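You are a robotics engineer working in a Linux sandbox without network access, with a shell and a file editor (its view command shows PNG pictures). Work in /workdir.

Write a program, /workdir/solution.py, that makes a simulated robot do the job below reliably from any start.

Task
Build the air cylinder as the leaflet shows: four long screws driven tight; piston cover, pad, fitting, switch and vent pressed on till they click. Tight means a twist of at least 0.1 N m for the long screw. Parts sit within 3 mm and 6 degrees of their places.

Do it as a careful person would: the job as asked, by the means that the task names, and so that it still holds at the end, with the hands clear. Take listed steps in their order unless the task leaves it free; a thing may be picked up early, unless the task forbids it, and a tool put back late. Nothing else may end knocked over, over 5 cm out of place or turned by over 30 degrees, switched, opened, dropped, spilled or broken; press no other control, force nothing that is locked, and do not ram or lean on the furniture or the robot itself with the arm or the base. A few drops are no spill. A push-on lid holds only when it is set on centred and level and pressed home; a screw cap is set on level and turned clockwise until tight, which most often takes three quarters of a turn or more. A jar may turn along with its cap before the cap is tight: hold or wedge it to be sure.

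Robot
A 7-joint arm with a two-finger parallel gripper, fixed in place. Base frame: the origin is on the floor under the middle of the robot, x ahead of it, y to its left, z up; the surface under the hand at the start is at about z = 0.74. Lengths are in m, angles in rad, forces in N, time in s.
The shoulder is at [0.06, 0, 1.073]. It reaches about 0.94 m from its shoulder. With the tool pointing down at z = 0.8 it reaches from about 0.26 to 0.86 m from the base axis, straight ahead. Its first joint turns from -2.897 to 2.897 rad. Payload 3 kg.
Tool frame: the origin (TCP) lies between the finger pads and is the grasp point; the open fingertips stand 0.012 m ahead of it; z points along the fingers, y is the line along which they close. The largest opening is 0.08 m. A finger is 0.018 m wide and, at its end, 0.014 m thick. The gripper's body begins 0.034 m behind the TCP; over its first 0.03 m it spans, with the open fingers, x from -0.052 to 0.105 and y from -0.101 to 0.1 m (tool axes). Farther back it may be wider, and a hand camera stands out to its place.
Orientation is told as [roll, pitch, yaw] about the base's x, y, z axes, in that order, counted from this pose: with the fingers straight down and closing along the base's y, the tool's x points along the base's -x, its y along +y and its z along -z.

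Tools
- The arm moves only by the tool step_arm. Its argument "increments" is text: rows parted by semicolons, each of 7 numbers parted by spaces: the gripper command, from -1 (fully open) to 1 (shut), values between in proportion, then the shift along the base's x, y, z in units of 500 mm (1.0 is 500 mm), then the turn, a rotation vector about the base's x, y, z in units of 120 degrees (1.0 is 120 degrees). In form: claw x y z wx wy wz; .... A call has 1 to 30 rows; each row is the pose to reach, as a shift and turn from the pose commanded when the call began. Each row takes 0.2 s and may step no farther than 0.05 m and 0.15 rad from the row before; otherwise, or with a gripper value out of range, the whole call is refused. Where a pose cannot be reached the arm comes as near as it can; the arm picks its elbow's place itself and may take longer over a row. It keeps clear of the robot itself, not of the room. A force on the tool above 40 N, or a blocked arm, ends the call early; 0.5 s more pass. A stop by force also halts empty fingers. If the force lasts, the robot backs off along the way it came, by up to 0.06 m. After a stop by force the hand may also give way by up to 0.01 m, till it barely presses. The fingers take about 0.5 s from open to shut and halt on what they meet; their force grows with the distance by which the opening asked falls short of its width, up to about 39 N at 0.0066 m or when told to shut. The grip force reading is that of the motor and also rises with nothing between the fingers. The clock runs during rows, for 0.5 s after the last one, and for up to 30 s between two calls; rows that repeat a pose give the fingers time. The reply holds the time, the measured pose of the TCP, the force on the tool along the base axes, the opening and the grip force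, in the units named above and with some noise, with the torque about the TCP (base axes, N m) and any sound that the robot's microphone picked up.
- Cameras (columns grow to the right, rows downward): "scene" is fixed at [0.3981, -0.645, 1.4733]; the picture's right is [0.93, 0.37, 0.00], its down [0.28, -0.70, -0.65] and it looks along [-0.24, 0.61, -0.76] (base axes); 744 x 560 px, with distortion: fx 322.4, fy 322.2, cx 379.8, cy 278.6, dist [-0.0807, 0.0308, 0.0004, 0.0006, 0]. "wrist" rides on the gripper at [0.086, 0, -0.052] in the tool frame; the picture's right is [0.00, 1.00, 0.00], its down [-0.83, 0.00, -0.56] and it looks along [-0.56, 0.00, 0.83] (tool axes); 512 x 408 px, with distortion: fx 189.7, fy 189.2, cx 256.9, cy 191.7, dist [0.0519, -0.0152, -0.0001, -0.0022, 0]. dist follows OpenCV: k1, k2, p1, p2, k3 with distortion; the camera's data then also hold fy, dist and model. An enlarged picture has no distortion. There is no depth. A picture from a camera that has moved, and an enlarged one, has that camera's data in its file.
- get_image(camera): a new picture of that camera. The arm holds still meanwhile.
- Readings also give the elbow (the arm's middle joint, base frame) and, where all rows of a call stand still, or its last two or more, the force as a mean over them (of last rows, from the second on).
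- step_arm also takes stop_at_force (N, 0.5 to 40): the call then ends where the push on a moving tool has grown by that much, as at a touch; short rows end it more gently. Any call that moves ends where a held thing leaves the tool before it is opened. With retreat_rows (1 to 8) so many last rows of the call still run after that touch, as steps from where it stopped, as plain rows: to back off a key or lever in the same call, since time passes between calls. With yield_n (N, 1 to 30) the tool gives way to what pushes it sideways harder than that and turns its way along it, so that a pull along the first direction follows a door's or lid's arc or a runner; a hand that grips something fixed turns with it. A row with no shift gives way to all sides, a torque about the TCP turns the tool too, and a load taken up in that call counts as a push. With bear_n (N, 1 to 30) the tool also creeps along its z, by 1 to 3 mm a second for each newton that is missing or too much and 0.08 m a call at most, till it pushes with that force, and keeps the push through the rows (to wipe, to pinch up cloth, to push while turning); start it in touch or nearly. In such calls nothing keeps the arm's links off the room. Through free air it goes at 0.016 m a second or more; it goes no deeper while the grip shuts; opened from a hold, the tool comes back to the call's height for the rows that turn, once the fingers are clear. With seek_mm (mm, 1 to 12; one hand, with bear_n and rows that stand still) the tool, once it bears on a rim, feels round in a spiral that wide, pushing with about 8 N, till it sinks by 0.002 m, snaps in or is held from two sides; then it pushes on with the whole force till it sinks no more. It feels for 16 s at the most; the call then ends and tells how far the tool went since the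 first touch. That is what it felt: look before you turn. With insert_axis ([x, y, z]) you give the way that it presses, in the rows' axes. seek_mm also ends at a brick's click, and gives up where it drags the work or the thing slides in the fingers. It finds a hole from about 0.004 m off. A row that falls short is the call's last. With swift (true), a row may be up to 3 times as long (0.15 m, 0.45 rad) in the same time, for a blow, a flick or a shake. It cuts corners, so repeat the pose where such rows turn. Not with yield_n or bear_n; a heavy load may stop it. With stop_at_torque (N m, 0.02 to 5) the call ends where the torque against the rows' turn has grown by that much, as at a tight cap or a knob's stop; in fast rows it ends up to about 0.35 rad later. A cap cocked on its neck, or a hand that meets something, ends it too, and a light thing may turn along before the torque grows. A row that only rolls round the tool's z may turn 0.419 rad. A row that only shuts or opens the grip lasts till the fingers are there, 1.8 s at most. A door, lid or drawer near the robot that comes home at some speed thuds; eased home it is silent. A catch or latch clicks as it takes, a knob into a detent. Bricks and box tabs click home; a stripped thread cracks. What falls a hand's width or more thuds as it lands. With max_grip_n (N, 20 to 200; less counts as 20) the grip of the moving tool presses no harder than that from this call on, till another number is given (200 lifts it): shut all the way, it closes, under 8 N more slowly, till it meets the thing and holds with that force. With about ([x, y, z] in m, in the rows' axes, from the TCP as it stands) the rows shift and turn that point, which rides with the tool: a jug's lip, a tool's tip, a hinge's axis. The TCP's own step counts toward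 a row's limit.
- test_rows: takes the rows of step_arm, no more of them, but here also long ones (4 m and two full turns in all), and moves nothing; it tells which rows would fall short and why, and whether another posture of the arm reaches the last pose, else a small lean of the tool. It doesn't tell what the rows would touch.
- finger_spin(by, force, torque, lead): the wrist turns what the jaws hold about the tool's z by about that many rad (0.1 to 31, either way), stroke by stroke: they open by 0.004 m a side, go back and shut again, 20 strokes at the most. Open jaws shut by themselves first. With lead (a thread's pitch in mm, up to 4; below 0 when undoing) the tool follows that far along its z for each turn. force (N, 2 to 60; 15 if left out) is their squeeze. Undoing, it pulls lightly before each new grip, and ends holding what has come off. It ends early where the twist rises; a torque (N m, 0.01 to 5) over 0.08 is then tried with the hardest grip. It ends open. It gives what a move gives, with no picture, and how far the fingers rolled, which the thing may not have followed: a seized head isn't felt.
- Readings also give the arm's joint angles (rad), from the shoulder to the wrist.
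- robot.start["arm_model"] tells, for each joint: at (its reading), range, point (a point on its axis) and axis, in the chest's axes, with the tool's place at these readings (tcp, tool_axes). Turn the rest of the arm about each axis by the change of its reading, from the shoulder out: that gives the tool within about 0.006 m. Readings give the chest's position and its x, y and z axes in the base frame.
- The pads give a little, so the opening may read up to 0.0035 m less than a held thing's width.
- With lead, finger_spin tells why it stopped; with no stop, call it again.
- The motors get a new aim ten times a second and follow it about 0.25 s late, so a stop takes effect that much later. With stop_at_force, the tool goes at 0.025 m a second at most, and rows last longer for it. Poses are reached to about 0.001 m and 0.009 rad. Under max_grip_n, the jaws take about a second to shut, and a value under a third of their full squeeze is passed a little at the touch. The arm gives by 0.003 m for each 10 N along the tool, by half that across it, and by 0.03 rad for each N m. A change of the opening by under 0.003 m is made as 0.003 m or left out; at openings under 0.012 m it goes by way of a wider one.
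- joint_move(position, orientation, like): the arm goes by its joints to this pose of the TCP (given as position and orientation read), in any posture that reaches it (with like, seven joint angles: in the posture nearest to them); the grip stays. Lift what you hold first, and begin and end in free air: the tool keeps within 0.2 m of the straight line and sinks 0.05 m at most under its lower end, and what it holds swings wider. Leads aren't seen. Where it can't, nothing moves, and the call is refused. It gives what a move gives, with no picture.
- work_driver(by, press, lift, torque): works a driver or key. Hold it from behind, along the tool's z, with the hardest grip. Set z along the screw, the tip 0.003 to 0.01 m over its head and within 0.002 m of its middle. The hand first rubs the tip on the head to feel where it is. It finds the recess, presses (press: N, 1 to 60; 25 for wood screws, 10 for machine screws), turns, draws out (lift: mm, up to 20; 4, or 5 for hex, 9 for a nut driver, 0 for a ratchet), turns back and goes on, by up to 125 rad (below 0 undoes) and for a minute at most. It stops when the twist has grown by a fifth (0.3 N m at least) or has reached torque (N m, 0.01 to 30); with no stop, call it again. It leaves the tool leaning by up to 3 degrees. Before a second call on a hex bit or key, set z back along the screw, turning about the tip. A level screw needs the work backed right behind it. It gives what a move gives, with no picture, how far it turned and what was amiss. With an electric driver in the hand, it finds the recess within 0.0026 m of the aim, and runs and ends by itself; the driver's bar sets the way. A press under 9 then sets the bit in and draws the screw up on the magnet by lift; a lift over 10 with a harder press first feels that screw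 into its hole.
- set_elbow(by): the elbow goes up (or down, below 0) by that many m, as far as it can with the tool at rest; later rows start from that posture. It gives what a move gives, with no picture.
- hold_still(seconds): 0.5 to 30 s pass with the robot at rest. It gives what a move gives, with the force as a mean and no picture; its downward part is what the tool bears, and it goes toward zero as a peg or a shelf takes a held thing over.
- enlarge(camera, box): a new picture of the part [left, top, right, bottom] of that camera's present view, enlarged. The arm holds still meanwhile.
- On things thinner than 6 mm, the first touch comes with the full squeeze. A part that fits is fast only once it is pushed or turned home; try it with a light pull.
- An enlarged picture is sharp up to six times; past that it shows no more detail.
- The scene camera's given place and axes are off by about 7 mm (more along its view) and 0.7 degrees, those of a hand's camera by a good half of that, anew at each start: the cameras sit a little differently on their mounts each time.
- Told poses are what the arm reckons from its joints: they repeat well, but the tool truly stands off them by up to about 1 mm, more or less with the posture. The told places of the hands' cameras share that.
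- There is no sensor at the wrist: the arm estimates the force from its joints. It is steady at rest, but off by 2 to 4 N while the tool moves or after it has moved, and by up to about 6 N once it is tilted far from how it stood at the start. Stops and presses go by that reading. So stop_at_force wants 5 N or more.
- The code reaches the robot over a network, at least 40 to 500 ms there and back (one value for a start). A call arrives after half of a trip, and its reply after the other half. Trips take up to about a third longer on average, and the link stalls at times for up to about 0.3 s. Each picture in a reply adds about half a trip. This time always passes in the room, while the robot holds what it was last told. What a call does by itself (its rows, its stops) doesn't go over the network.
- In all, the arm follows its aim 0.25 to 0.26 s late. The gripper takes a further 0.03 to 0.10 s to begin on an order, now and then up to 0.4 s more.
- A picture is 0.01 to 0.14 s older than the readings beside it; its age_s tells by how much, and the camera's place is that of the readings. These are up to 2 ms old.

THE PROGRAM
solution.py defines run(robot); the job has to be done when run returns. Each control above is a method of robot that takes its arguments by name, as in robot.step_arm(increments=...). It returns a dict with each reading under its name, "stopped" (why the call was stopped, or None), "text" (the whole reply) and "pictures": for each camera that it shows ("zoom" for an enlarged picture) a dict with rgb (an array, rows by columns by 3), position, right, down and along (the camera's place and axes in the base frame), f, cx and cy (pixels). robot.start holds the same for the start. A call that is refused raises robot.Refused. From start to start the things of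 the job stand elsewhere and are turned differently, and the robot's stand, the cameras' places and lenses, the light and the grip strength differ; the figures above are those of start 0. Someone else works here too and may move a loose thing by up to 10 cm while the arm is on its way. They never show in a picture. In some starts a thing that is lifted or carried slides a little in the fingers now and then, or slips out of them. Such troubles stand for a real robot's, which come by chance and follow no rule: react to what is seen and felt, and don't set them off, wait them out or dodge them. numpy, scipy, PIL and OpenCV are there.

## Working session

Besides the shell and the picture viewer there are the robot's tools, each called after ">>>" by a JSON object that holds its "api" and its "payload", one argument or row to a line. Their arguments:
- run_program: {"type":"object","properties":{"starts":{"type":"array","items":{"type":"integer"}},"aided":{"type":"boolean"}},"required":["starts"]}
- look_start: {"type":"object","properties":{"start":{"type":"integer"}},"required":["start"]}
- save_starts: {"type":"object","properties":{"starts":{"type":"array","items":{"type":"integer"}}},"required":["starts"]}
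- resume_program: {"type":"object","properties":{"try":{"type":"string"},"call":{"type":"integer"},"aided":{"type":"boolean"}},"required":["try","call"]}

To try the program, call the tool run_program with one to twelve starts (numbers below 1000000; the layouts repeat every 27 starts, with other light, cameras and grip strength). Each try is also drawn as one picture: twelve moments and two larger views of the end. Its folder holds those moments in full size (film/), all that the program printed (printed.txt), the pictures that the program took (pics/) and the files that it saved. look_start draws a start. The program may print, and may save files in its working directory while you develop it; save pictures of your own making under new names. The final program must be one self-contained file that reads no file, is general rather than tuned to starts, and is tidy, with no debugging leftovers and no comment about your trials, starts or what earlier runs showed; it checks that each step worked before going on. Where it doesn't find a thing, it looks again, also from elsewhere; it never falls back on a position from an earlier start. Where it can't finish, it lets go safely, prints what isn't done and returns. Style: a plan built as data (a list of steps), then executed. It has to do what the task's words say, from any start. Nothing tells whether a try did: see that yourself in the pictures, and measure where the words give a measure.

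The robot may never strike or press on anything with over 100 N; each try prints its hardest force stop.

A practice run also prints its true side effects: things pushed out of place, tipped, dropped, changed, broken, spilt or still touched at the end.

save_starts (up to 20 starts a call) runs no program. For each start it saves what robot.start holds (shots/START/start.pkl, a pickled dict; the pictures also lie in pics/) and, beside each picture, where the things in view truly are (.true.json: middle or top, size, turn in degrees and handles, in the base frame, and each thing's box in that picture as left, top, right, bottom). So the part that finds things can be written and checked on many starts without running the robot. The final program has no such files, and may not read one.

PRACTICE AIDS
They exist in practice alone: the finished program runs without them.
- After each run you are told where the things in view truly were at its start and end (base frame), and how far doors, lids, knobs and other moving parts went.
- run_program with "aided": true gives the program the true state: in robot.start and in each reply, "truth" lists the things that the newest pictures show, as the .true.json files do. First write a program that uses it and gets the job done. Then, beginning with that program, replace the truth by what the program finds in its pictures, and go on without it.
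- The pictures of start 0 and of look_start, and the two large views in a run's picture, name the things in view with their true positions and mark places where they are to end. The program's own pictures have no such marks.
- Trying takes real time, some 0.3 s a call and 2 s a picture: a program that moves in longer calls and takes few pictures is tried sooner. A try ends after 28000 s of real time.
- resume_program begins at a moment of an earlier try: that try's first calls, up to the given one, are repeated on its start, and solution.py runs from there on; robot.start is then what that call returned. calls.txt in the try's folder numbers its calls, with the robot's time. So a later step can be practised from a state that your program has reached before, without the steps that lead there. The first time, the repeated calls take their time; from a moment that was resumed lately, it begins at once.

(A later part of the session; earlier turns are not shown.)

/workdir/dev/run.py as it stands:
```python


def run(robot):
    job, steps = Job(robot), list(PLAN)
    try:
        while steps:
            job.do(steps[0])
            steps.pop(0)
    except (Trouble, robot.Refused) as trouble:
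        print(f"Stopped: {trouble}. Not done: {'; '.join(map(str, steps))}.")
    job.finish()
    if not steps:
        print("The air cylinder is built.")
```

```bash
cd /workdir; wc -l dev/src/* dev/run.py; cat dev/src/10_basics.py dev/src/20_shapes.py
```

```text
   125 dev/src/10_basics.py
   195 dev/src/20_shapes.py
   207 dev/src/30_models.py
   226 dev/src/40_sight.py
   224 dev/src/45_finding.py
   221 dev/src/50_arm.py
   133 dev/src/60_room.py
   172 dev/src/70_survey.py
   203 dev/src/80_grasp.py
   144 dev/src/85_untangle.py
   283 dev/src/90_skills.py
   282 dev/src/95_plan.py
    13 dev/run.py
  2428 total
"""Builds the air cylinder of the leaflet.

The wrist camera is calibrated on the fixture and the bench is surveyed. Every
part is then measured where it lies, gripped clear of its neighbours, measured
again in the fingers, set in its place and checked there.
"""
from copy import copy
from dataclasses import dataclass, field, replace
from functools import cached_property, lru_cache
from heapq import heapify, heappop, heappush
from itertools import cycle, product
from operator import attrgetter, itemgetter

import cv2
import numpy as np
from scipy.optimize import least_squares
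from scipy.spatial import cKDTree
from scipy.spatial.transform import Rotation

MM = 0.001
DEG = np.pi / 180
EX, EY, UP = np.eye(3)
BENCH_Z = 0.74
SKIN_STEP = 4 * MM
TOOL_DOWN = np.diag([-1.0, 1.0, -1.0])
WIDE_OPEN = 0.08


class Trouble(Exception):
    """A step did not work as it should."""


class Lost(Trouble):
    """A part has gone astray near the hand."""

    def __init__(self, kind):
        super().__init__(f"the {kind.name} has gone astray")
        self.kind = kind


# ---------------------------------------------------------------- geometry

def unit(v):
    return v / (np.linalg.norm(v, axis=-1, keepdims=True) + 1e-12)


def length(v):
    return float(np.linalg.norm(v))


def flat(v):
    return np.array([v[0], v[1], 0.0])


def turn(rotvec):
    return cv2.Rodrigues(np.asarray(rotvec, float))[0]


def turn_between(a, b):
    """The shortest turn that takes direction a to direction b."""
    return turn(unit(np.cross(a, b)) * angle_between(a, b))


def rotvec_of(rot):
    return Rotation.from_matrix(rot).as_rotvec()


def angle_between(a, b):
    return float(np.arctan2(length(np.cross(a, b)), np.dot(a, b)))


def heading(v):
    return float(np.arctan2(v[1], v[0]))


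def wrap(angle, period=2 * np.pi):
    return (angle + period / 2) % period - period / 2


def pose(p=(0, 0, 0), rot=None):
    t = np.eye(4)
    t[:3, 3] = p
    if rot is not None:
        t[:3, :3] = rot
    return t


def inverse(t):
    return pose(-t[:3, :3].T @ t[:3, 3], t[:3, :3].T)


def apply(t, points):
    return np.asarray(points, float) @ t[:3, :3].T + t[:3, 3]


def shifted(t, by):
    return pose(t[:3, 3] + by, t[:3, :3])


def at_height(t, z):
    return shifted(t, UP * (z - t[2, 3]))


def nudged(t, x, pivot=None):
    """The pose shifted by x[:3] and turned by x[3:] about a pivot, or else its own origin."""
    rot = turn(x[3:6])
    pivot = t[:3, 3] if pivot is None else pivot
    return pose(pivot + x[:3] + rot @ (t[:3, 3] - pivot), rot @ t[:3, :3])


def blend(a, b, share):
    rot = turn(share * rotvec_of(b[:3, :3] @ a[:3, :3].T)) @ a[:3, :3]
    return pose(a[:3, 3] + share * (b[:3, 3] - a[:3, 3]), rot)


def spins_of(count):
    """Evenly spaced turns about z, as poses."""
    return [pose(rot=turn(UP * angle)) for angle in np.linspace(0, 2 * np.pi, count, endpoint=False)]


def tool_axes(yaw, tilt=0.0):
    """Fingers down with the camera behind them as seen along yaw; a positive
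    tilt raises the camera's side."""
    return turn(UP * yaw) @ turn(EY * tilt) @ TOOL_DOWN

# ---------------------------------------------------------------- shapes

def box_crossing(points, way, half):
    """How far from the points lines along way enter and leave a box about the origin."""
    rate = 1 / np.where(np.abs(way) < 1e-9, 1e-9, way)
    middle, span = -points * rate, half * np.abs(rate)
    enter, leave = (middle - span).T, (middle + span).T
    return np.maximum(np.maximum(enter[0], enter[1]), enter[2]), np.minimum(np.minimum(leave[0], leave[1]), leave[2])


class Block:
    """A box between two corners, with rounded edges, in mm."""

    def __init__(self, paint, low, high, rounding=0.0):
        self.paint, self.rounding, self.lines = paint, rounding * MM, []
        low, high = np.array(low) * MM, np.array(high) * MM
        self.centre, self.half = (low + high) / 2, np.abs(high - low) / 2

    def distance(self, points):
        q = np.abs(points - self.centre) - self.half
        return np.linalg.norm(np.maximum(q, 0), axis=-1) + np.minimum(q.max(-1), 0)

    def hides(self, points, way):
        enter, leave = box_crossing(points - self.centre, way, self.half - 0.3 * self.rounding - 0.1 * MM)
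        return np.minimum(leave, 1) > np.maximum(enter, 0)

    def outline(self, eye):
        """The twelve edges, each where an eye sees it on its rounding."""
        lines, core = [], self.half - self.rounding
        for along, u, v in (np.roll(np.eye(3), k, 0) for k in range(3)):
            for out in (u + v, u - v, v - u, -u - v):
                middle = self.centre + core * out
                side = unit(u * ((eye - middle) @ v) - v * ((eye - middle) @ u))
                side *= np.sign(side @ out)
                way = side if (side * out >= 0).all() else unit(out)
                lines.append(middle + self.rounding * way + np.outer([-1, 1], core * along))
        return lines

    def skin(self):
        step = max(SKIN_STEP, length(self.half) / 25)
        ticks = [np.linspace(-h, h, int(2 * h / step) + 2) for h in self.half]
        grid = np.stack(np.meshgrid(*ticks), -1).reshape(-1, 3)
        return self.centre + grid[(np.abs(grid) > self.half - 1e-9).any(1)]


class Lathe:
    """A turned body, from its outer and inner profiles: (radius, height) in mm."""

    def __init__(self, paint, outer, inner=(), edges=True):
        self.paint = paint
        self.outer = np.array(outer, float) * MM
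        self.inner = np.array(inner, float).reshape(-1, 2) * MM
        low, high = self.outer[0, 1], self.outer[-1, 1]
        self.centre = UP * (low + high) / 2
        self.half = np.array([self.outer[:, 0].max(), self.outer[:, 0].max(), (high - low) / 2])
        self.bands = [(a, b) for a, b in zip(self.outer, self.outer[1:]) if b[1] > a[1]]
        self.lines = [circle(r / MM, z / MM) for r, z in [*self.outer, *self.inner] if edges]

    def distance(self, points):
        """The distance from the body with its bore filled."""
        r, z = np.hypot(points[..., 0], points[..., 1]), points[..., 2]
        gaps = []
        for a, b in self.bands:
            side, end = r - max(a[0], b[0]), np.maximum(a[1] - z, z - b[1])
            gaps.append(np.hypot(np.maximum(side, 0), np.maximum(end, 0))
                        + np.minimum(np.maximum(side, end), 0))
        return np.min(gaps, 0)

    def contains(self, points):
        r, z = np.hypot(points[..., 0], points[..., 1]), points[..., 2]
        slack = 0.1 * MM
        inside = (z > self.outer[0, 1] + slack) & (z < self.outer[-1, 1] - slack)
        for dz in (-slack / 2, slack / 2):
            inside &= r < np.interp(z + dz, self.outer[:, 1], self.outer[:, 0]) - slack
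            if len(self.inner):
                inside &= r > np.interp(z + dz, self.inner[:, 1], self.inner[:, 0]) + slack
        return inside

    def hides(self, points, way):
        enter, leave = box_crossing(points - self.centre, way, self.half)
        enter, leave = np.maximum(enter, 0), np.minimum(leave, 1)
        hidden = leave > enter
        steps = enter[hidden, None] + (leave - enter)[hidden, None] * np.linspace(0.05, 1, 32) ** 2
        hidden[hidden] = self.contains(points[hidden, None] + steps[..., None] * way[hidden, None]).any(1)
        return hidden

    def outline(self, eye):
        """The lines along which the body's sides turn away from an eye."""
        lines = []
        for a, b in self.bands:
            slope = (b[0] - a[0]) / (b[1] - a[1])
            cos = (a[0] + slope * (eye[2] - a[1])) / (np.hypot(eye[0], eye[1]) + 1e-9)
            if abs(cos) < 1 and b[1] - a[1] > 2 * MM:
                for side in (-1, 1):
                    out = turn(UP * (heading(eye) + side * np.arccos(cos)))[:, 0]
                    lines.append(np.array([out * r + UP * z for r, z in (a, b)]))
        return lines

    def skin(self):
        bore = self.inner if len(self.inner) else self.outer[[0, -1]] * [0, 1]
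        rim = np.vstack([bore[:1], self.outer, bore[::-1] if len(self.inner) else bore[1:]])
        rings = []
        for a, b in zip(rim, rim[1:]):
            for r, z in np.linspace(a, b, int(length(b - a) / SKIN_STEP) + 2)[:-1]:
                phi = np.linspace(0, 2 * np.pi, int(2 * np.pi * r / SKIN_STEP) + 2)[:-1]
                rings.append(np.stack([r * np.cos(phi), r * np.sin(phi), z + 0 * phi], 1))
        return np.vstack(rings)


class Coil(Lathe):
    """A wire spring with a closed turn at each end, in mm. Its outline is that of the wire, and it hides nothing."""

    def __init__(self, paint, radius, wire, height, turns):
        super().__init__(paint, [(radius + wire, 0), (radius + wire, height)],
                         [(radius - wire, 0), (radius - wire, height)], edges=False)
        run = np.linspace(0, turns, 200)
        z = np.interp(run, [0, 1, turns - 1, turns], [wire, 3.2 * wire, height - 3.2 * wire, height - wire])
        self.path = MM * np.stack([radius * np.cos(2 * np.pi * run), radius * np.sin(2 * np.pi * run), z], 1)
        self.wire = wire * MM

    def hides(self, points, way):
        return np.zeros(len(points), bool)

    def outline(self, eye):
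        side = self.wire * unit(np.cross(np.gradient(self.path, axis=0), eye - self.path))
        return [self.path + side, self.path - side]


class Nut(Lathe):
    """A hexagon with a flat toward x, from its width across the flats and its two heights, in mm."""

    def __init__(self, paint, flats, low, high):
        super().__init__(paint, [(flats / 2, low), (flats / 2, high)], edges=False)
        corners = [flats / 3 ** 0.5 * turn(UP * angle * DEG)[:, 0] for angle in range(30, 391, 60)]
        for a, b in zip(corners, corners[1:]):
            ends = MM * np.array([b + UP * low, a + UP * low, a + UP * high, b + UP * high])
            self.lines += [ends[:2], ends[1:3], ends[2:]]

    def outline(self, eye):
        return []

    def skin(self):
        return np.vstack([super().skin(), *self.lines[1::3]])


def circle(radius, z, at=(0, 0)):
    phi = np.linspace(0, 2 * np.pi, 97)
    return MM * np.stack([at[0] + radius * np.cos(phi), at[1] + radius * np.sin(phi), z + 0 * phi], 1)


def rectangle(x0, y0, x1, y1, z):
    corners = MM * np.array([[x0, y0, z], [x1, y0, z], [x1, y1, z], [x0, y1, z]])
    return [corners[[i, (i + 1) % 4]] for i in range(4)]


def ring(paint, outer, inner, height, bevel=1.0, lead=1.0):
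    ro, ri = outer / 2, inner / 2
    side = [(ro - bevel, 0), (ro, bevel), (ro, height - bevel), (ro - bevel, height)]
    bore = [(ri + lead, 0), (ri, lead), (ri, height - lead), (ri + lead, height)]
    return Lathe(paint, side if bevel else side[1:3], bore if lead else bore[1:3])


class Shape:
    """Solid bodies and further visible lines, in a thing's own frame."""

    def __init__(self, *solids, lines=()):
        self.solids = solids
        self.lines = [line for solid in solids for line in solid.lines] + list(lines)
        skins = [solid.skin() for solid in solids]
        self.skin = np.vstack(skins)
        self.paints = np.repeat([solid.paint for solid in solids], [len(skin) for skin in skins])
        self.centre = (self.skin.min(0) + self.skin.max(0)) / 2
        self.radius = float(np.linalg.norm(self.skin - self.centre, axis=1).max())

    def distance(self, points):
        return np.min([solid.distance(points) for solid in self.solids], 0)

    def hides(self, points, eye):
        """Which points the shape hides from an eye, all in the shape's frame."""
        return np.any([solid.hides(points, eye - points) for solid in self.solids], 0)

    def edges(self, eye, step):
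        """Points along the lines that an eye sees, and the lines' directions there."""
        points, ways = [], []
        for line in self.lines + [line for solid in self.solids for line in solid.outline(eye)]:
            run = np.r_[0, np.cumsum(np.linalg.norm(np.diff(line, axis=0), axis=1))]
            count = max(2, round(run[-1] / step))
            at = (np.arange(count) + 0.5) / count * run[-1]
            points.append(np.stack([np.interp(at, run, line[:, k]) for k in range(3)], 1))
            ways.append(unit(np.diff(line, axis=0))[np.searchsorted(run, at) - 1])
        points, ways = np.vstack(points), np.vstack(ways)
        seen = ~self.hides(points, eye)
        return points[seen], ways[seen]
```

```bash
cd /workdir; cat dev/src/30_models.py dev/src/40_sight.py
```

```text
# ---------------------------------------------------------------- the things of the job

@dataclass(eq=False)
class Grip:
    """A way to hold a thing, in mm and degrees."""
    point: tuple                # midway between the fingers, in the thing's frame
    width: float
    depth: float = 9            # how far the fingertips go down past the point
    spins: tuple = ()           # turns of the hand about the thing's axis; any if it is round
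    tilts: tuple = (-90, 90)    # how far the camera's side may be lowered and raised
    closed: float = 0           # the opening to ask for; a soft thing is gripped lightly
    squash: float = 0.001       # the share of its width that it may lose between the fingers


@dataclass(eq=False)
class Kind:
    """What is known of a sort of thing beforehand."""
    name: str
    shape: Shape
    rests: list                 # the ways it stands or lies, as poses over a point of the bench
    folds: int = 0              # how often it looks the same in a turn about its axis; 0 if round
    grips: tuple = ()
    flips: bool = False         # either end may be up
    lean: float = 1 * DEG       # how far it may lean from a rest
    rise: float = 1 * MM        # how far it may lie above a rest
    phases: int = 1             # how many turns about its axis to try in a picture
    tumbles: tuple = ()         # further ways in which it may lie after a fall

    def likenesses(self, steps=24):
        """The turns in its own frame that leave it as it was."""
        spins = spins_of(self.folds or steps)
        flip = pose(2 * self.shape.centre * UP, turn(EY * np.pi))
        return spins + [flip @ spin for spin in spins if self.flips]


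@dataclass(eq=False)
class Thing:
    kind: Kind
    pose: np.ndarray

    @property
    def centre(self):
        return apply(self.pose, self.kind.shape.centre)

    @property
    def skin(self):
        return apply(self.pose, self.kind.shape.skin)

    @property
    def upright(self):
        return abs(self.pose[2, 2]) > 0.7

    @property
    def tumbled(self):
        ups = [self.pose[2, 2], -self.pose[2, 2]][:1 + self.kind.flips]
        return all(abs(rest[2, 2] - up) > 0.5 for rest, up in product(self.kind.rests, ups))

    @property
    def yaw(self):
        return heading(self.pose[:3, 0]) * bool(self.kind.folds) if self.upright else heading(self.pose[:3, 2])

    def distance(self, points):
        return self.kind.shape.distance(apply(inverse(self.pose), points))

    def hides(self, points, eye):
        back = inverse(self.pose)
        return self.kind.shape.hides(apply(back, points), apply(back, eye))


def standing(height=0.0):
    return pose(UP * height * MM)


def lying(near, far):
    """The rest of a turned body on two points of its profile, (radius, height) in mm."""
    rot = turn(EY * (np.pi / 2 + np.arctan2(near[0] - far[0], far[1] - near[1])))
    return pose(-rot @ np.array([near[0], 0, near[1]]) * MM, rot)


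def tipped(axis, degrees, height):
    """The rest of a thing that has tipped about an axis, with its origin at a height in mm."""
    return pose(UP * height * MM, turn(axis * degrees * DEG))


def ring_kind(name, paint, outer, inner, bevel=1.0):
    return Kind(name, Shape(ring(paint, outer, inner, 8, bevel)), [standing()], 0, [Grip((0, 0, 4), outer, 3)], True,
                tumbles=[tipped(EY, 90, outer / 2)])


def rack_kind(name, x, y, height):
    return Kind(name, Shape(Block("wood", (-x, -y, 0), (x, y, height))), [standing()], 2)


BOLTS = [(x, y) for x in (-21.05, 21.05) for y in (-21.05, 21.05)]
PORT, POCKET, VENT_HOLE = (52.2, 0), (-49.7, 0), (0, 46.6)

FIXTURE = Kind("fixture", Shape(
    Block("grey", (-90, -55, 0), (90, 55, 12), 0.7),
    Block("grey", (-63.3, -29, 12), (67.7, 29, 34), 0.5),
    Block("yellow", (-70, -53, 11.7), (70, -47.4, 12.1)),
    Lathe("steel", [(19.8, 34), (19.8, 42.5), (18.3, 44)], [(6.05, 34), (6.05, 43), (7.05, 44)]),
    lines=[circle(5.67, 34, at) for at in BOLTS] + [circle(5.1, 34, PORT)] + rectangle(-55.1, -7.4, -44.3, 7.4, 34),
), [standing()], 1)
LEAFLET = Kind("leaflet", Shape(Block("paper", (-211, 0, -2), (211, 301, 0))), [tipped(EX, 60, 2)], 1)
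DRIVER_RACK = rack_kind("driver rack", 95, 35, 70)
SCREW_RACK = rack_kind("screw rack", 85, 30, 58)
SWITCH_RACK = rack_kind("switch rack", 105, 30, 22)
CAP_HOLDER = rack_kind("cap holder", 55, 25, 11.3)
GASKET_HOLDER = Kind("gasket holder", Shape(
    Block("wood", (-30, -35, 0), (30, 35, 8)), Block("wood", (-8, -30, 8), (8, 30, 16))), [standing()], 2)
HAND_DRIVER = Kind("hand driver", Shape(
    Lathe("lemon", [(10, 85), (11, 105), (15, 130), (15, 185), (11, 197)])), [standing()])
BIT_TIP = 7
DRIVER = Kind("electric driver", Shape(
    Lathe("steel", [(0.8, BIT_TIP), (3.3, BIT_TIP + 5), (3.3, 92)], edges=False),
    Lathe("black", [(4.5, 92), (14.2, 99.5), (14.2, 117)]),
    Block("scarlet", (-4, -32, 104), (4, 0, 112), 0.8),
    Block("scarlet", (-21, -21, 117), (21, 21, 226), 6.5),
    lines=[MM * np.array([[x, y, 131.4], [x, y, 195.5]]) for x in (-21.05, 21.05) for y in (-13, 13)]
    + [MM * np.array([[x, -13, z], [x, 13, z]]) for x in (-21.05, 21.05) for z in (131.4, 195.5)],
), [standing()], 1, [Grip((0, 0, 206), 42, spins=(0, 90, 180), tilts=(-90, 3))])

SWITCH = Kind("switch", Shape(
    Block("orange", (-4, -6, 0), (4, 6, 14), 1), Block("orange", (-6, -8, 14), (6, 8, 54), 1.3),
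    lines=[circle(2, 54)]), [standing(8)], 2,
    [Grip((0, 0, 44), 16, spins=(0, 180)), Grip((0, 0, 44), 12, spins=(90, 270))],
    tumbles=[tipped(EY, 90, 6), tipped(EX, 90, 8)])
GASKET = Kind("gasket", Shape(ring("red", 49.8, 40.3, 4, 0, 0)), [standing(16)], 0,
              [Grip((0, 0, 3), 50, 3.5), Grip((0, 0, 4), 50, 3)], True, tumbles=[standing()])
FITTING = Kind("fitting", Shape(
    Lathe("steel", [(3, 0), (4, 1), (4, 11.45)]),
    Nut("steel", 15.8, 11.45, 18.6),
    Lathe("black", [(7.3, 18.6), (7.3, 33.8)]),
    Lathe("blue", [(7.7, 33.8), (7.7, 37.05), (7.3, 37.45)], [(2.9, 33.8), (2.9, 37.05), (3.3, 37.45)]),
), [lying((7.9, 18), (7.7, 37))], 0, [Grip((0, 0, 31), 15), Grip((0, 0, 35), 15), Grip((0, 0, 15), 17)],
    lean=3 * DEG, phases=5, tumbles=[tipped(EY, 180, 37.45)])
ROD = Kind("rod", Shape(
    Lathe("steel", [(4.8, 0), (5.8, 1), (5.8, 8), (18.5, 8), (18.5, 13)]),
    Lathe("steel", [(10, 13), (10, 37), (9, 38)]),
    Lathe("steel", [(8, 38), (8, 141.5), (7, 142.5), (5, 142.5), (5, 154.5), (4, 155.5)]),
), [standing(), lying((18.5, 13), (8, 142))], 0,
    [Grip((0, 0, z), 16) for z in (131, 95, 70, 52)] + [Grip((0, 0, 29), 20)], rise=4 * MM)
SEAL = ring_kind("seal", "blue", 39.3, 20.6)
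MAGNET = ring_kind("magnet", "brown", 37.1, 20.7)
COVER = ring_kind("piston cover", "white", 37.1, 16.5, 0)
SPRING = Kind("spring", Shape(Coil("steel", 11.55, 1, 40, 8)), [standing()], 0, [Grip((0, 0, 30), 25)], True,
              phases=8, tumbles=[tipped(EY, 90, 12.5)])
BUMPER = ring_kind("bumper", "yellow", 30.1, 16.5)
BARREL = Kind("barrel", Shape(ring("grey", 48, 40.3, 100, 0.5, 1.2)), [standing()], 0,
              [Grip((0, 0, 96), 48, 7), Grip((0, 0, 80), 48)], True, tumbles=[tipped(EY, 90, 24)])
CAP = Kind("front cap", Shape(
    Block("grey", (-28.8, -28.8, 0), (28.8, 59.6, 18), 0.5),
    Lathe("grey", [(18.8, -6), (19.8, -5), (19.8, 0)], edges=False),
    lines=[circle(3.9, 18, at) for at in BOLTS] + [circle(12.2, 18), circle(4.85, 18, VENT_HOLE)],
), [tipped(EX, -6, 7)], 1,
    [Grip((0, y, 14), 57.6, 5, (90, 270)) for y in (16, 34, -2, 48, -17)], lean=8 * DEG, rise=4 * MM,
    tumbles=[tipped(EY, 180, 18), tipped(EX, 90, 28.8), tipped(EX, -90, 59.6)])
SCREW = Kind("long screw", Shape(
    Lathe("steel", [(2.3, 0), (3, 0.7), (3, 130.5), (5.4, 130.5), (5.4, 133.6), (4.5, 134.5)])),
    [standing(8)], 0, [Grip((0, 0, 119), 6, tilts=(-7, 7)), Grip((0, 0, 114), 6), Grip((0, 0, 95), 6)],
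    tumbles=[lying((3, 0.7), (5.4, 132))])
BUSH = Kind("bush", Shape(
    Lathe("brass", [(10.75, 0), (10.75, 16.5), (15, 16.5), (15, 20.5), (14.5, 21)], [(8.3, 0), (8.3, 20), (9.3, 21)]),
), [standing()], 0, [Grip((0, 0, 19), 30, 5), Grip((0, 0, 6), 21.5)],
    tumbles=[lying((10.75, 0), (15, 16.5)), tipped(EY, 180, 21)])
WIPER = ring_kind("wiper", "green", 26, 16.5)
PAD = Kind("pad", Shape(Lathe("black", [(18, 0), (18, 20.7), (15.2, 23.5)]), lines=[circle(5.5, 0)]), [standing()], 0,
           [Grip((0, 0, 14), 36, closed=31, squash=0.05)], tumbles=[tipped(EY, 90, 18), tipped(EY, 180, 23.5)])
VENT = Kind("vent", Shape(
    Lathe("brass", [(2.95, 0), (3.95, 1), (3.95, 11)]),
    Nut("brass", 17, 11, 17),
    Lathe("ochre", [(8.5, 17), (7.5, 42), (5.5, 44)]),
), [lying((8.5, 17), (7.5, 42))], 0, [Grip((0, 0, 31), 16), Grip((0, 0, 37), 15.5), Grip((0, 0, 15), 18.3)],
    lean=3 * DEG, phases=5)

LOOSE = [FITTING, ROD, SEAL, MAGNET, SEAL, COVER, SPRING, BUMPER, BARREL, CAP, BUSH, WIPER, PAD, VENT]
FURNITURE = {       # with what belongs to each piece, in its frame
    LEAFLET: [(LEAFLET, pose([0, 0.301, 0], turn(EX * -120 * DEG)))],
    DRIVER_RACK: [(DRIVER, pose([-0.0425, 0, 0])), (HAND_DRIVER, pose([0.0425, 0, 0]))],
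    SCREW_RACK: [(SCREW, pose([x, 0, 0.008])) for x in (-0.06, -0.02, 0.02, 0.06)],
    SWITCH_RACK: [(SWITCH, pose([0.075, 0, 0.008]))],
    GASKET_HOLDER: [(GASKET, standing(16))],
    CAP_HOLDER: [],
}


@lru_cache
def fingers_shape(opening_mm):
    """The fingers in the tool's frame."""
    gap = opening_mm / 2
    return Shape(*[Block("black", (-x, side * (gap + y0), z0), (x, side * (gap + y1), z1)) for side in (-1, 1)
                   for x, y0, y1, z0, z1 in [(9, 0, 14, -6, 12), (10, 4, 20, -20, -6), (11, 4, 27, -35, -20)]])


PALM = Shape(Block("white", (-23, -104, -50), (23, 104, -34)), Block("white", (-28, -104, -70), (28, 104, -50)),
             Block("white", (-32, -104, -104), (32, 104, -70)), Block("black", (-53, -16, -77), (-23, 16, -34)))
WRIST = Shape(Block("black", (23, -7, -92), (75, 7, -55)), Block("black", (68, -16, -70), (91, 16, -34)),
              Block("black", (91, -16, -66), (98, 16, -38)), Block("black", (98, -16, -62), (105, 16, -46)),
              Block("white", (-45, -45, -170), (45, 45, -104)), Block("white", (-33, -95, -152), (33, 95, -104)))


@lru_cache
def hand_kind(opening_mm):
    """What the wrist camera can see of the hand."""
    return Kind("hand", Shape(*fingers_shape(opening_mm).solids, *PALM.solids), [])



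# ---------------------------------------------------------------- pictures

# Mean and spread of each paint, as colours_of gives them, less the colour of the bench.
PAINTS = {
    "bench": ((0.0, 0.0, -0.1), (0.04, 0.04, 0.55)),
    "wood": ((0.38, -0.5, 0.0), (0.07, 0.11, 0.55)),
    "paper": ((0.19, -0.2, 0.25), (0.05, 0.06, 0.5)),
    "grey": ((0.13, -0.13, -0.05), (0.045, 0.045, 0.5)),
    "steel": ((0.16, -0.15, 0.05), (0.06, 0.06, 0.5)),
    "white": ((0.18, -0.19, 0.4), (0.05, 0.05, 0.3)),
    "black": ((0.11, -0.09, -1.05), (0.1, 0.1, 0.38)),
    "blue": ((-0.2, 0.32, -0.25), (0.14, 0.11, 0.4)),
    "brown": ((0.28, -0.18, -0.45), (0.08, 0.07, 0.3)),
    "yellow": ((0.3, -0.85, 0.15), (0.1, 0.25, 0.4)),
    "brass": ((0.31, -0.65, -0.05), (0.1, 0.26, 0.6)),
    "ochre": ((0.39, -0.56, -0.4), (0.1, 0.22, 0.3)),
    "green": ((-0.3, -0.45, -0.1), (0.14, 0.18, 0.4)),
    "red": ((0.85, -0.38, -0.5), (0.25, 0.14, 0.5)),
    "scarlet": ((1.13, -0.25, -0.7), (0.17, 0.08, 0.5)),
    "lemon": ((0.44, -1.4, 0.0), (0.1, 0.3, 0.5)),
    "orange": ((0.68, -0.62, -0.2), (0.18, 0.15, 0.4)),
}


def colours_of(rgb):
    """Redness, blueness and brightness, as logarithms."""
    r, g, b = cv2.split(np.log(cv2.GaussianBlur(rgb.astype(np.float32), (0, 0), 0.7) + 8))
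    return np.dstack([r - g, b - g, g])


def bench_colour(rgb):
    colours = colours_of(rgb)
    blue = colours[..., 1] - colours[..., 0]
    return np.median(colours[blue > np.percentile(blue, 85) - 0.12], 0)


class View:
    """An undistorted wrist picture, with the poses of the camera that took it and of the tool."""

    def __init__(self, picture, camera, tool, opening, bench):
        self.rgb = np.asarray(picture["rgb"])
        self.f, self.centre = picture["f"], np.array([picture["cx"], picture["cy"]]) - 0.5
        self.size = np.array(self.rgb.shape[1::-1])
        self.camera, self.tool, self.bench = camera, tool, bench
        self.hand = Thing(hand_kind(round(opening / MM)), tool)
        self.tones = np.log(self.rgb.astype(np.float32) + 16)
        self.ridge_maps, self.paint_maps = {}, {}

    def project(self, points):
        """Pixels of points in the camera's frame."""
        return self.centre + self.f * points[..., :2] / np.maximum(points[..., 2:], 1e-3)

    def pixels(self, points):
        return self.project(apply(inverse(self.camera), points))

    def within(self, pixels, margin=0):
        return ((pixels >= margin) & (pixels <= self.size - 1 - margin)).all(-1)

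    def shows(self, points, screens=()):
        """Which points are in the picture and not behind the hand or the screening things."""
        seen = self.within(self.pixels(points), 4)
        for thing in [self.hand, *screens]:
            seen[seen] = ~thing.hides(points[seen], self.camera[:3, 3])
        return seen

    @cached_property
    def clear(self):
        """1 where the hand leaves the picture free, else 0."""
        grid = np.stack(np.meshgrid(*(np.arange(0, n, 4) for n in self.size)), -1)
        rays = np.dstack([(grid - self.centre) / self.f, np.ones(grid.shape[:2])]).reshape(-1, 3)
        hidden = self.hand.hides(apply(self.camera, rays), self.camera[:3, 3]).reshape(grid.shape[:2])
        return cv2.resize(cv2.erode(1 - hidden.astype(np.float32), np.ones((3, 3))), tuple(self.size))

    def beside(self, things):
        """The same view, in which what the things account for counts as not seen."""
        view = copy(self)
        view.clear = self.clear.copy()
        for thing in things:
            points = apply(inverse(self.camera), thing.skin)
            for paint in np.unique(thing.kind.shape.paints):
                pixels = self.project(points[(thing.kind.shape.paints == paint) & (points[:, 2] > 0.02)])
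                if self.within(pixels).any():
                    outline = cv2.fillConvexPoly(0 * self.clear, cv2.convexHull(pixels.round().astype(np.int32)), 1)
                    matching = np.minimum(1, 2 * self.likeness(paint)) * cv2.dilate(outline, np.ones((3, 3)))
                    view.clear *= 1 - cv2.dilate(matching, np.ones((3, 3)))
        return view

    def likeness(self, paint):
        """How like a paint each pixel is, from 0 to 1."""
        if paint not in self.paint_maps:
            mean, spread = np.array(PAINTS[paint], np.float32)
            unlike = (((colours_of(self.rgb) - self.bench - mean) / spread) ** 2).sum(2)
            self.paint_maps[paint] = (1 / (1 + (unlike / 4) ** 2)).astype(np.float32)
        return self.paint_maps[paint]

    def ridges(self, blur):
        """Edge strength (0 to 1) as a vector at twice the angle of the edge's normal."""
        if blur not in self.ridge_maps:
            soft = cv2.GaussianBlur(self.tones, (0, 0), max(1.0, blur / 2))
            gx, gy = (cv2.Sobel(soft, cv2.CV_32F, 1 - k, k, scale=max(1.0, blur / 2) / 8) for k in (0, 1))
            xx, yy, xy = (gx * gx).mean(2), (gy * gy).mean(2), (gx * gy).mean(2)
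            floor = max(0.02 ** 2, 6 * float(np.median(xx + yy)))
            ridge = np.dstack([xx - yy, 2 * xy]) / (xx + yy + floor)[..., None]
            self.ridge_maps[blur] = cv2.GaussianBlur(ridge, (0, 0), blur / 2)
        return self.ridge_maps[blur]


def sample(image, pixels):
    """The image's values at an array of pixels, whose last axis is (column, row)."""
    return cv2.remap(image, pixels.astype(np.float32), None, cv2.INTER_LINEAR, borderMode=cv2.BORDER_REPLICATE)


@dataclass
class Sighting:
    """A shape in a view: place(x) is its pose for the unknowns x; screens are things that may hide it."""
    view: View
    shape: Shape
    place: object
    screens: list = field(default_factory=list)

    def edges(self, x, count):
        """Visible edge points: their pixels, normals and motion with the unknowns."""
        t, view = self.place(x), self.view
        eye = apply(inverse(t), view.camera[:3, 3])
        step = max(self.shape.radius / count, 2.5 * length(eye - self.shape.centre) / view.f)
        points, ways = self.shape.edges(eye, step)
        seen = view.shows(apply(t, points), self.screens)
        points, ways = points[seen], ways[seen]
        pixels = view.pixels(apply(t, points))
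        along = unit(view.pixels(apply(t, points + ways * 1e-4)) - pixels)
        motion = np.stack([(view.pixels(apply(self.place(x + 1e-5 * d), points)) - pixels) / 1e-5
                           for d in np.eye(len(x))], -1)
        return pixels, along[:, ::-1] * [1, -1], motion


def search_edges(sightings, x, spread, rng):
    """The unknowns near x at which most model edges lie on picture edges: a
    random search that narrows down, on ever sharper pictures."""
    edges = [s.edges(x, 10) for s in sightings]
    motion = np.concatenate([m for _, _, m in edges]) * spread
    if len(motion) < 10:
        return x
    reach = np.sqrt((motion ** 2).sum((1, 2)).mean())
    tries = rng.normal(size=(1500, len(x)))
    scatter = np.minimum(1, 1 / (np.sqrt((motion ** 2).sum(1).mean(0)) + 1e-9))
    for blur in [b for b in (12, 8, 5, 3, 2) if b <= max(reach / 3, 2)][-4:] + [2]:
        score = np.zeros(len(tries))
        for sighting, (pixels, normal, moves) in zip(sightings, edges):
            if len(pixels):
                ridge = sample(sighting.view.ridges(blur), pixels + np.tensordot(tries * spread, moves, (1, 2)))
                double = np.stack([normal[:, 0] ** 2 - normal[:, 1] ** 2, 2 * normal[:, 0] * normal[:, 1]], 1)
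                score += ridge.reshape(len(tries), -1) @ double.ravel()
        score = score / len(motion) - 0.004 * (tries ** 2).sum(1)
        best = tries[np.argsort(-score)[:40]]
        jitter = rng.normal(size=(600, len(x))) * np.minimum(0.6, scatter * blur * 0.6)
        tries = np.vstack([best, best[(rng.random(600) ** 2 * 40).astype(int)] + jitter])
    return x + best[0] * spread


def nearest_edges(view, pixels, normal, width):
    """For each point: how far along its normal the likeliest picture edge lies, and its weight."""
    steps = np.arange(-np.ceil(2.5 * width) - 2, np.ceil(2.5 * width) + 2.1, 0.5)
    across = pixels[:, None] + steps[:, None] * normal[:, None]
    along = normal[:, None, ::-1] * [1, -1]
    profile = sum(sample(view.tones, across + k * along) for k in (-1.5, -0.5, 0.5, 1.5)) / 4
    slope = np.sqrt(((profile[:, 3:] - profile[:, :-3]) ** 2).mean(2)) / 1.5
    slope = (slope[:, 1:] + slope[:, :-1]) / 2
    before, here, after = slope[:, :-2], slope[:, 1:-1], slope[:, 2:]
    offset = steps[3:-3] + 0.25 * (before - after) / np.minimum(before - 2 * here + after, -1e-9)
    strength = np.where((here > before) & (here >= after), here ** 2 / (here ** 2 + 0.025 ** 2), 0)
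    pick = (np.arange(len(pixels)), (strength * np.exp(-0.5 * (offset / width) ** 2)).argmax(1))
    return np.where(strength[pick] > 0, offset[pick], 0), strength[pick]


def fit_edges(sightings, spread):
    """Finds the unknowns (0 +- spread) that lay the shapes' edges on the pictures'.
    Returns them with the share of the edges in view, at first or at last, that the pictures bear out."""
    spread = np.asarray(spread, float)
    x, support = np.zeros(len(spread)), 0.0
    expected = sum(len(sighting.edges(x, 25)[0]) for sighting in sightings)
    x = search_edges(sightings, x, spread, np.random.default_rng(0))
    for width in (2.5, 2.0, 1.5, 1.2, 1.0):
        rows, offsets, weights = [], [], []
        for sighting in sightings:
            pixels, normal, motion = sighting.edges(x, 25)
            if len(pixels):
                offset, weight = nearest_edges(sighting.view, pixels, normal, width)
                rows.append((motion * normal[..., None]).sum(1) * spread)
                offsets.append(offset)
                weights.append(weight)
        if not rows:
            return x, 0.0
        rows, offsets, weights = np.vstack(rows), np.concatenate(offsets), np.concatenate(weights)
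        step = np.zeros(len(x))
        for _ in range(4):
            trust = weights / (1 + ((offsets - rows @ step) / width) ** 2) ** 2
            gain = rows.T * trust * 0.1
            step = np.linalg.solve(gain @ rows + np.eye(len(x)), gain @ offsets - x / spread)
        x = x + step * spread
        support = float(trust.sum() / (max(len(trust), expected) + 8))
    return x, support


def measure(thing, views, spread, screens=(), frame=None):
    """The thing where the views show it, and the share of its edges that they bear out. The spread is that of
    its shift along and turn about a frame's axes (the base's, at its centre), and maybe of its squash along y."""
    frame = pose(thing.centre) if frame is None else frame
    fits = []
    for spin in spins_of(thing.kind.phases):
        def place(x, within=inverse(frame) @ thing.pose @ spin):
            return frame @ pose(x[:3], turn(x[3:6])) @ np.diag([1, 1 - sum(x[6:]), 1, 1]) @ within

        x, support = fit_edges([Sighting(view, thing.kind.shape, place, in_line(screens, thing, view))
                                for view in views], spread)
        fits.append((Thing(thing.kind, place(x[:6])), support))
    return max(fits, key=lambda fit: fit[1])


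def in_line(things, target, view):
    """Those of the things that may stand between a view's camera and the target."""
    way = unit(target.centre - view.camera[:3, 3])
    return [thing for thing in things if length(np.cross(thing.centre - target.centre, way))
            < thing.kind.shape.radius + target.kind.shape.radius + 10 * MM]
```

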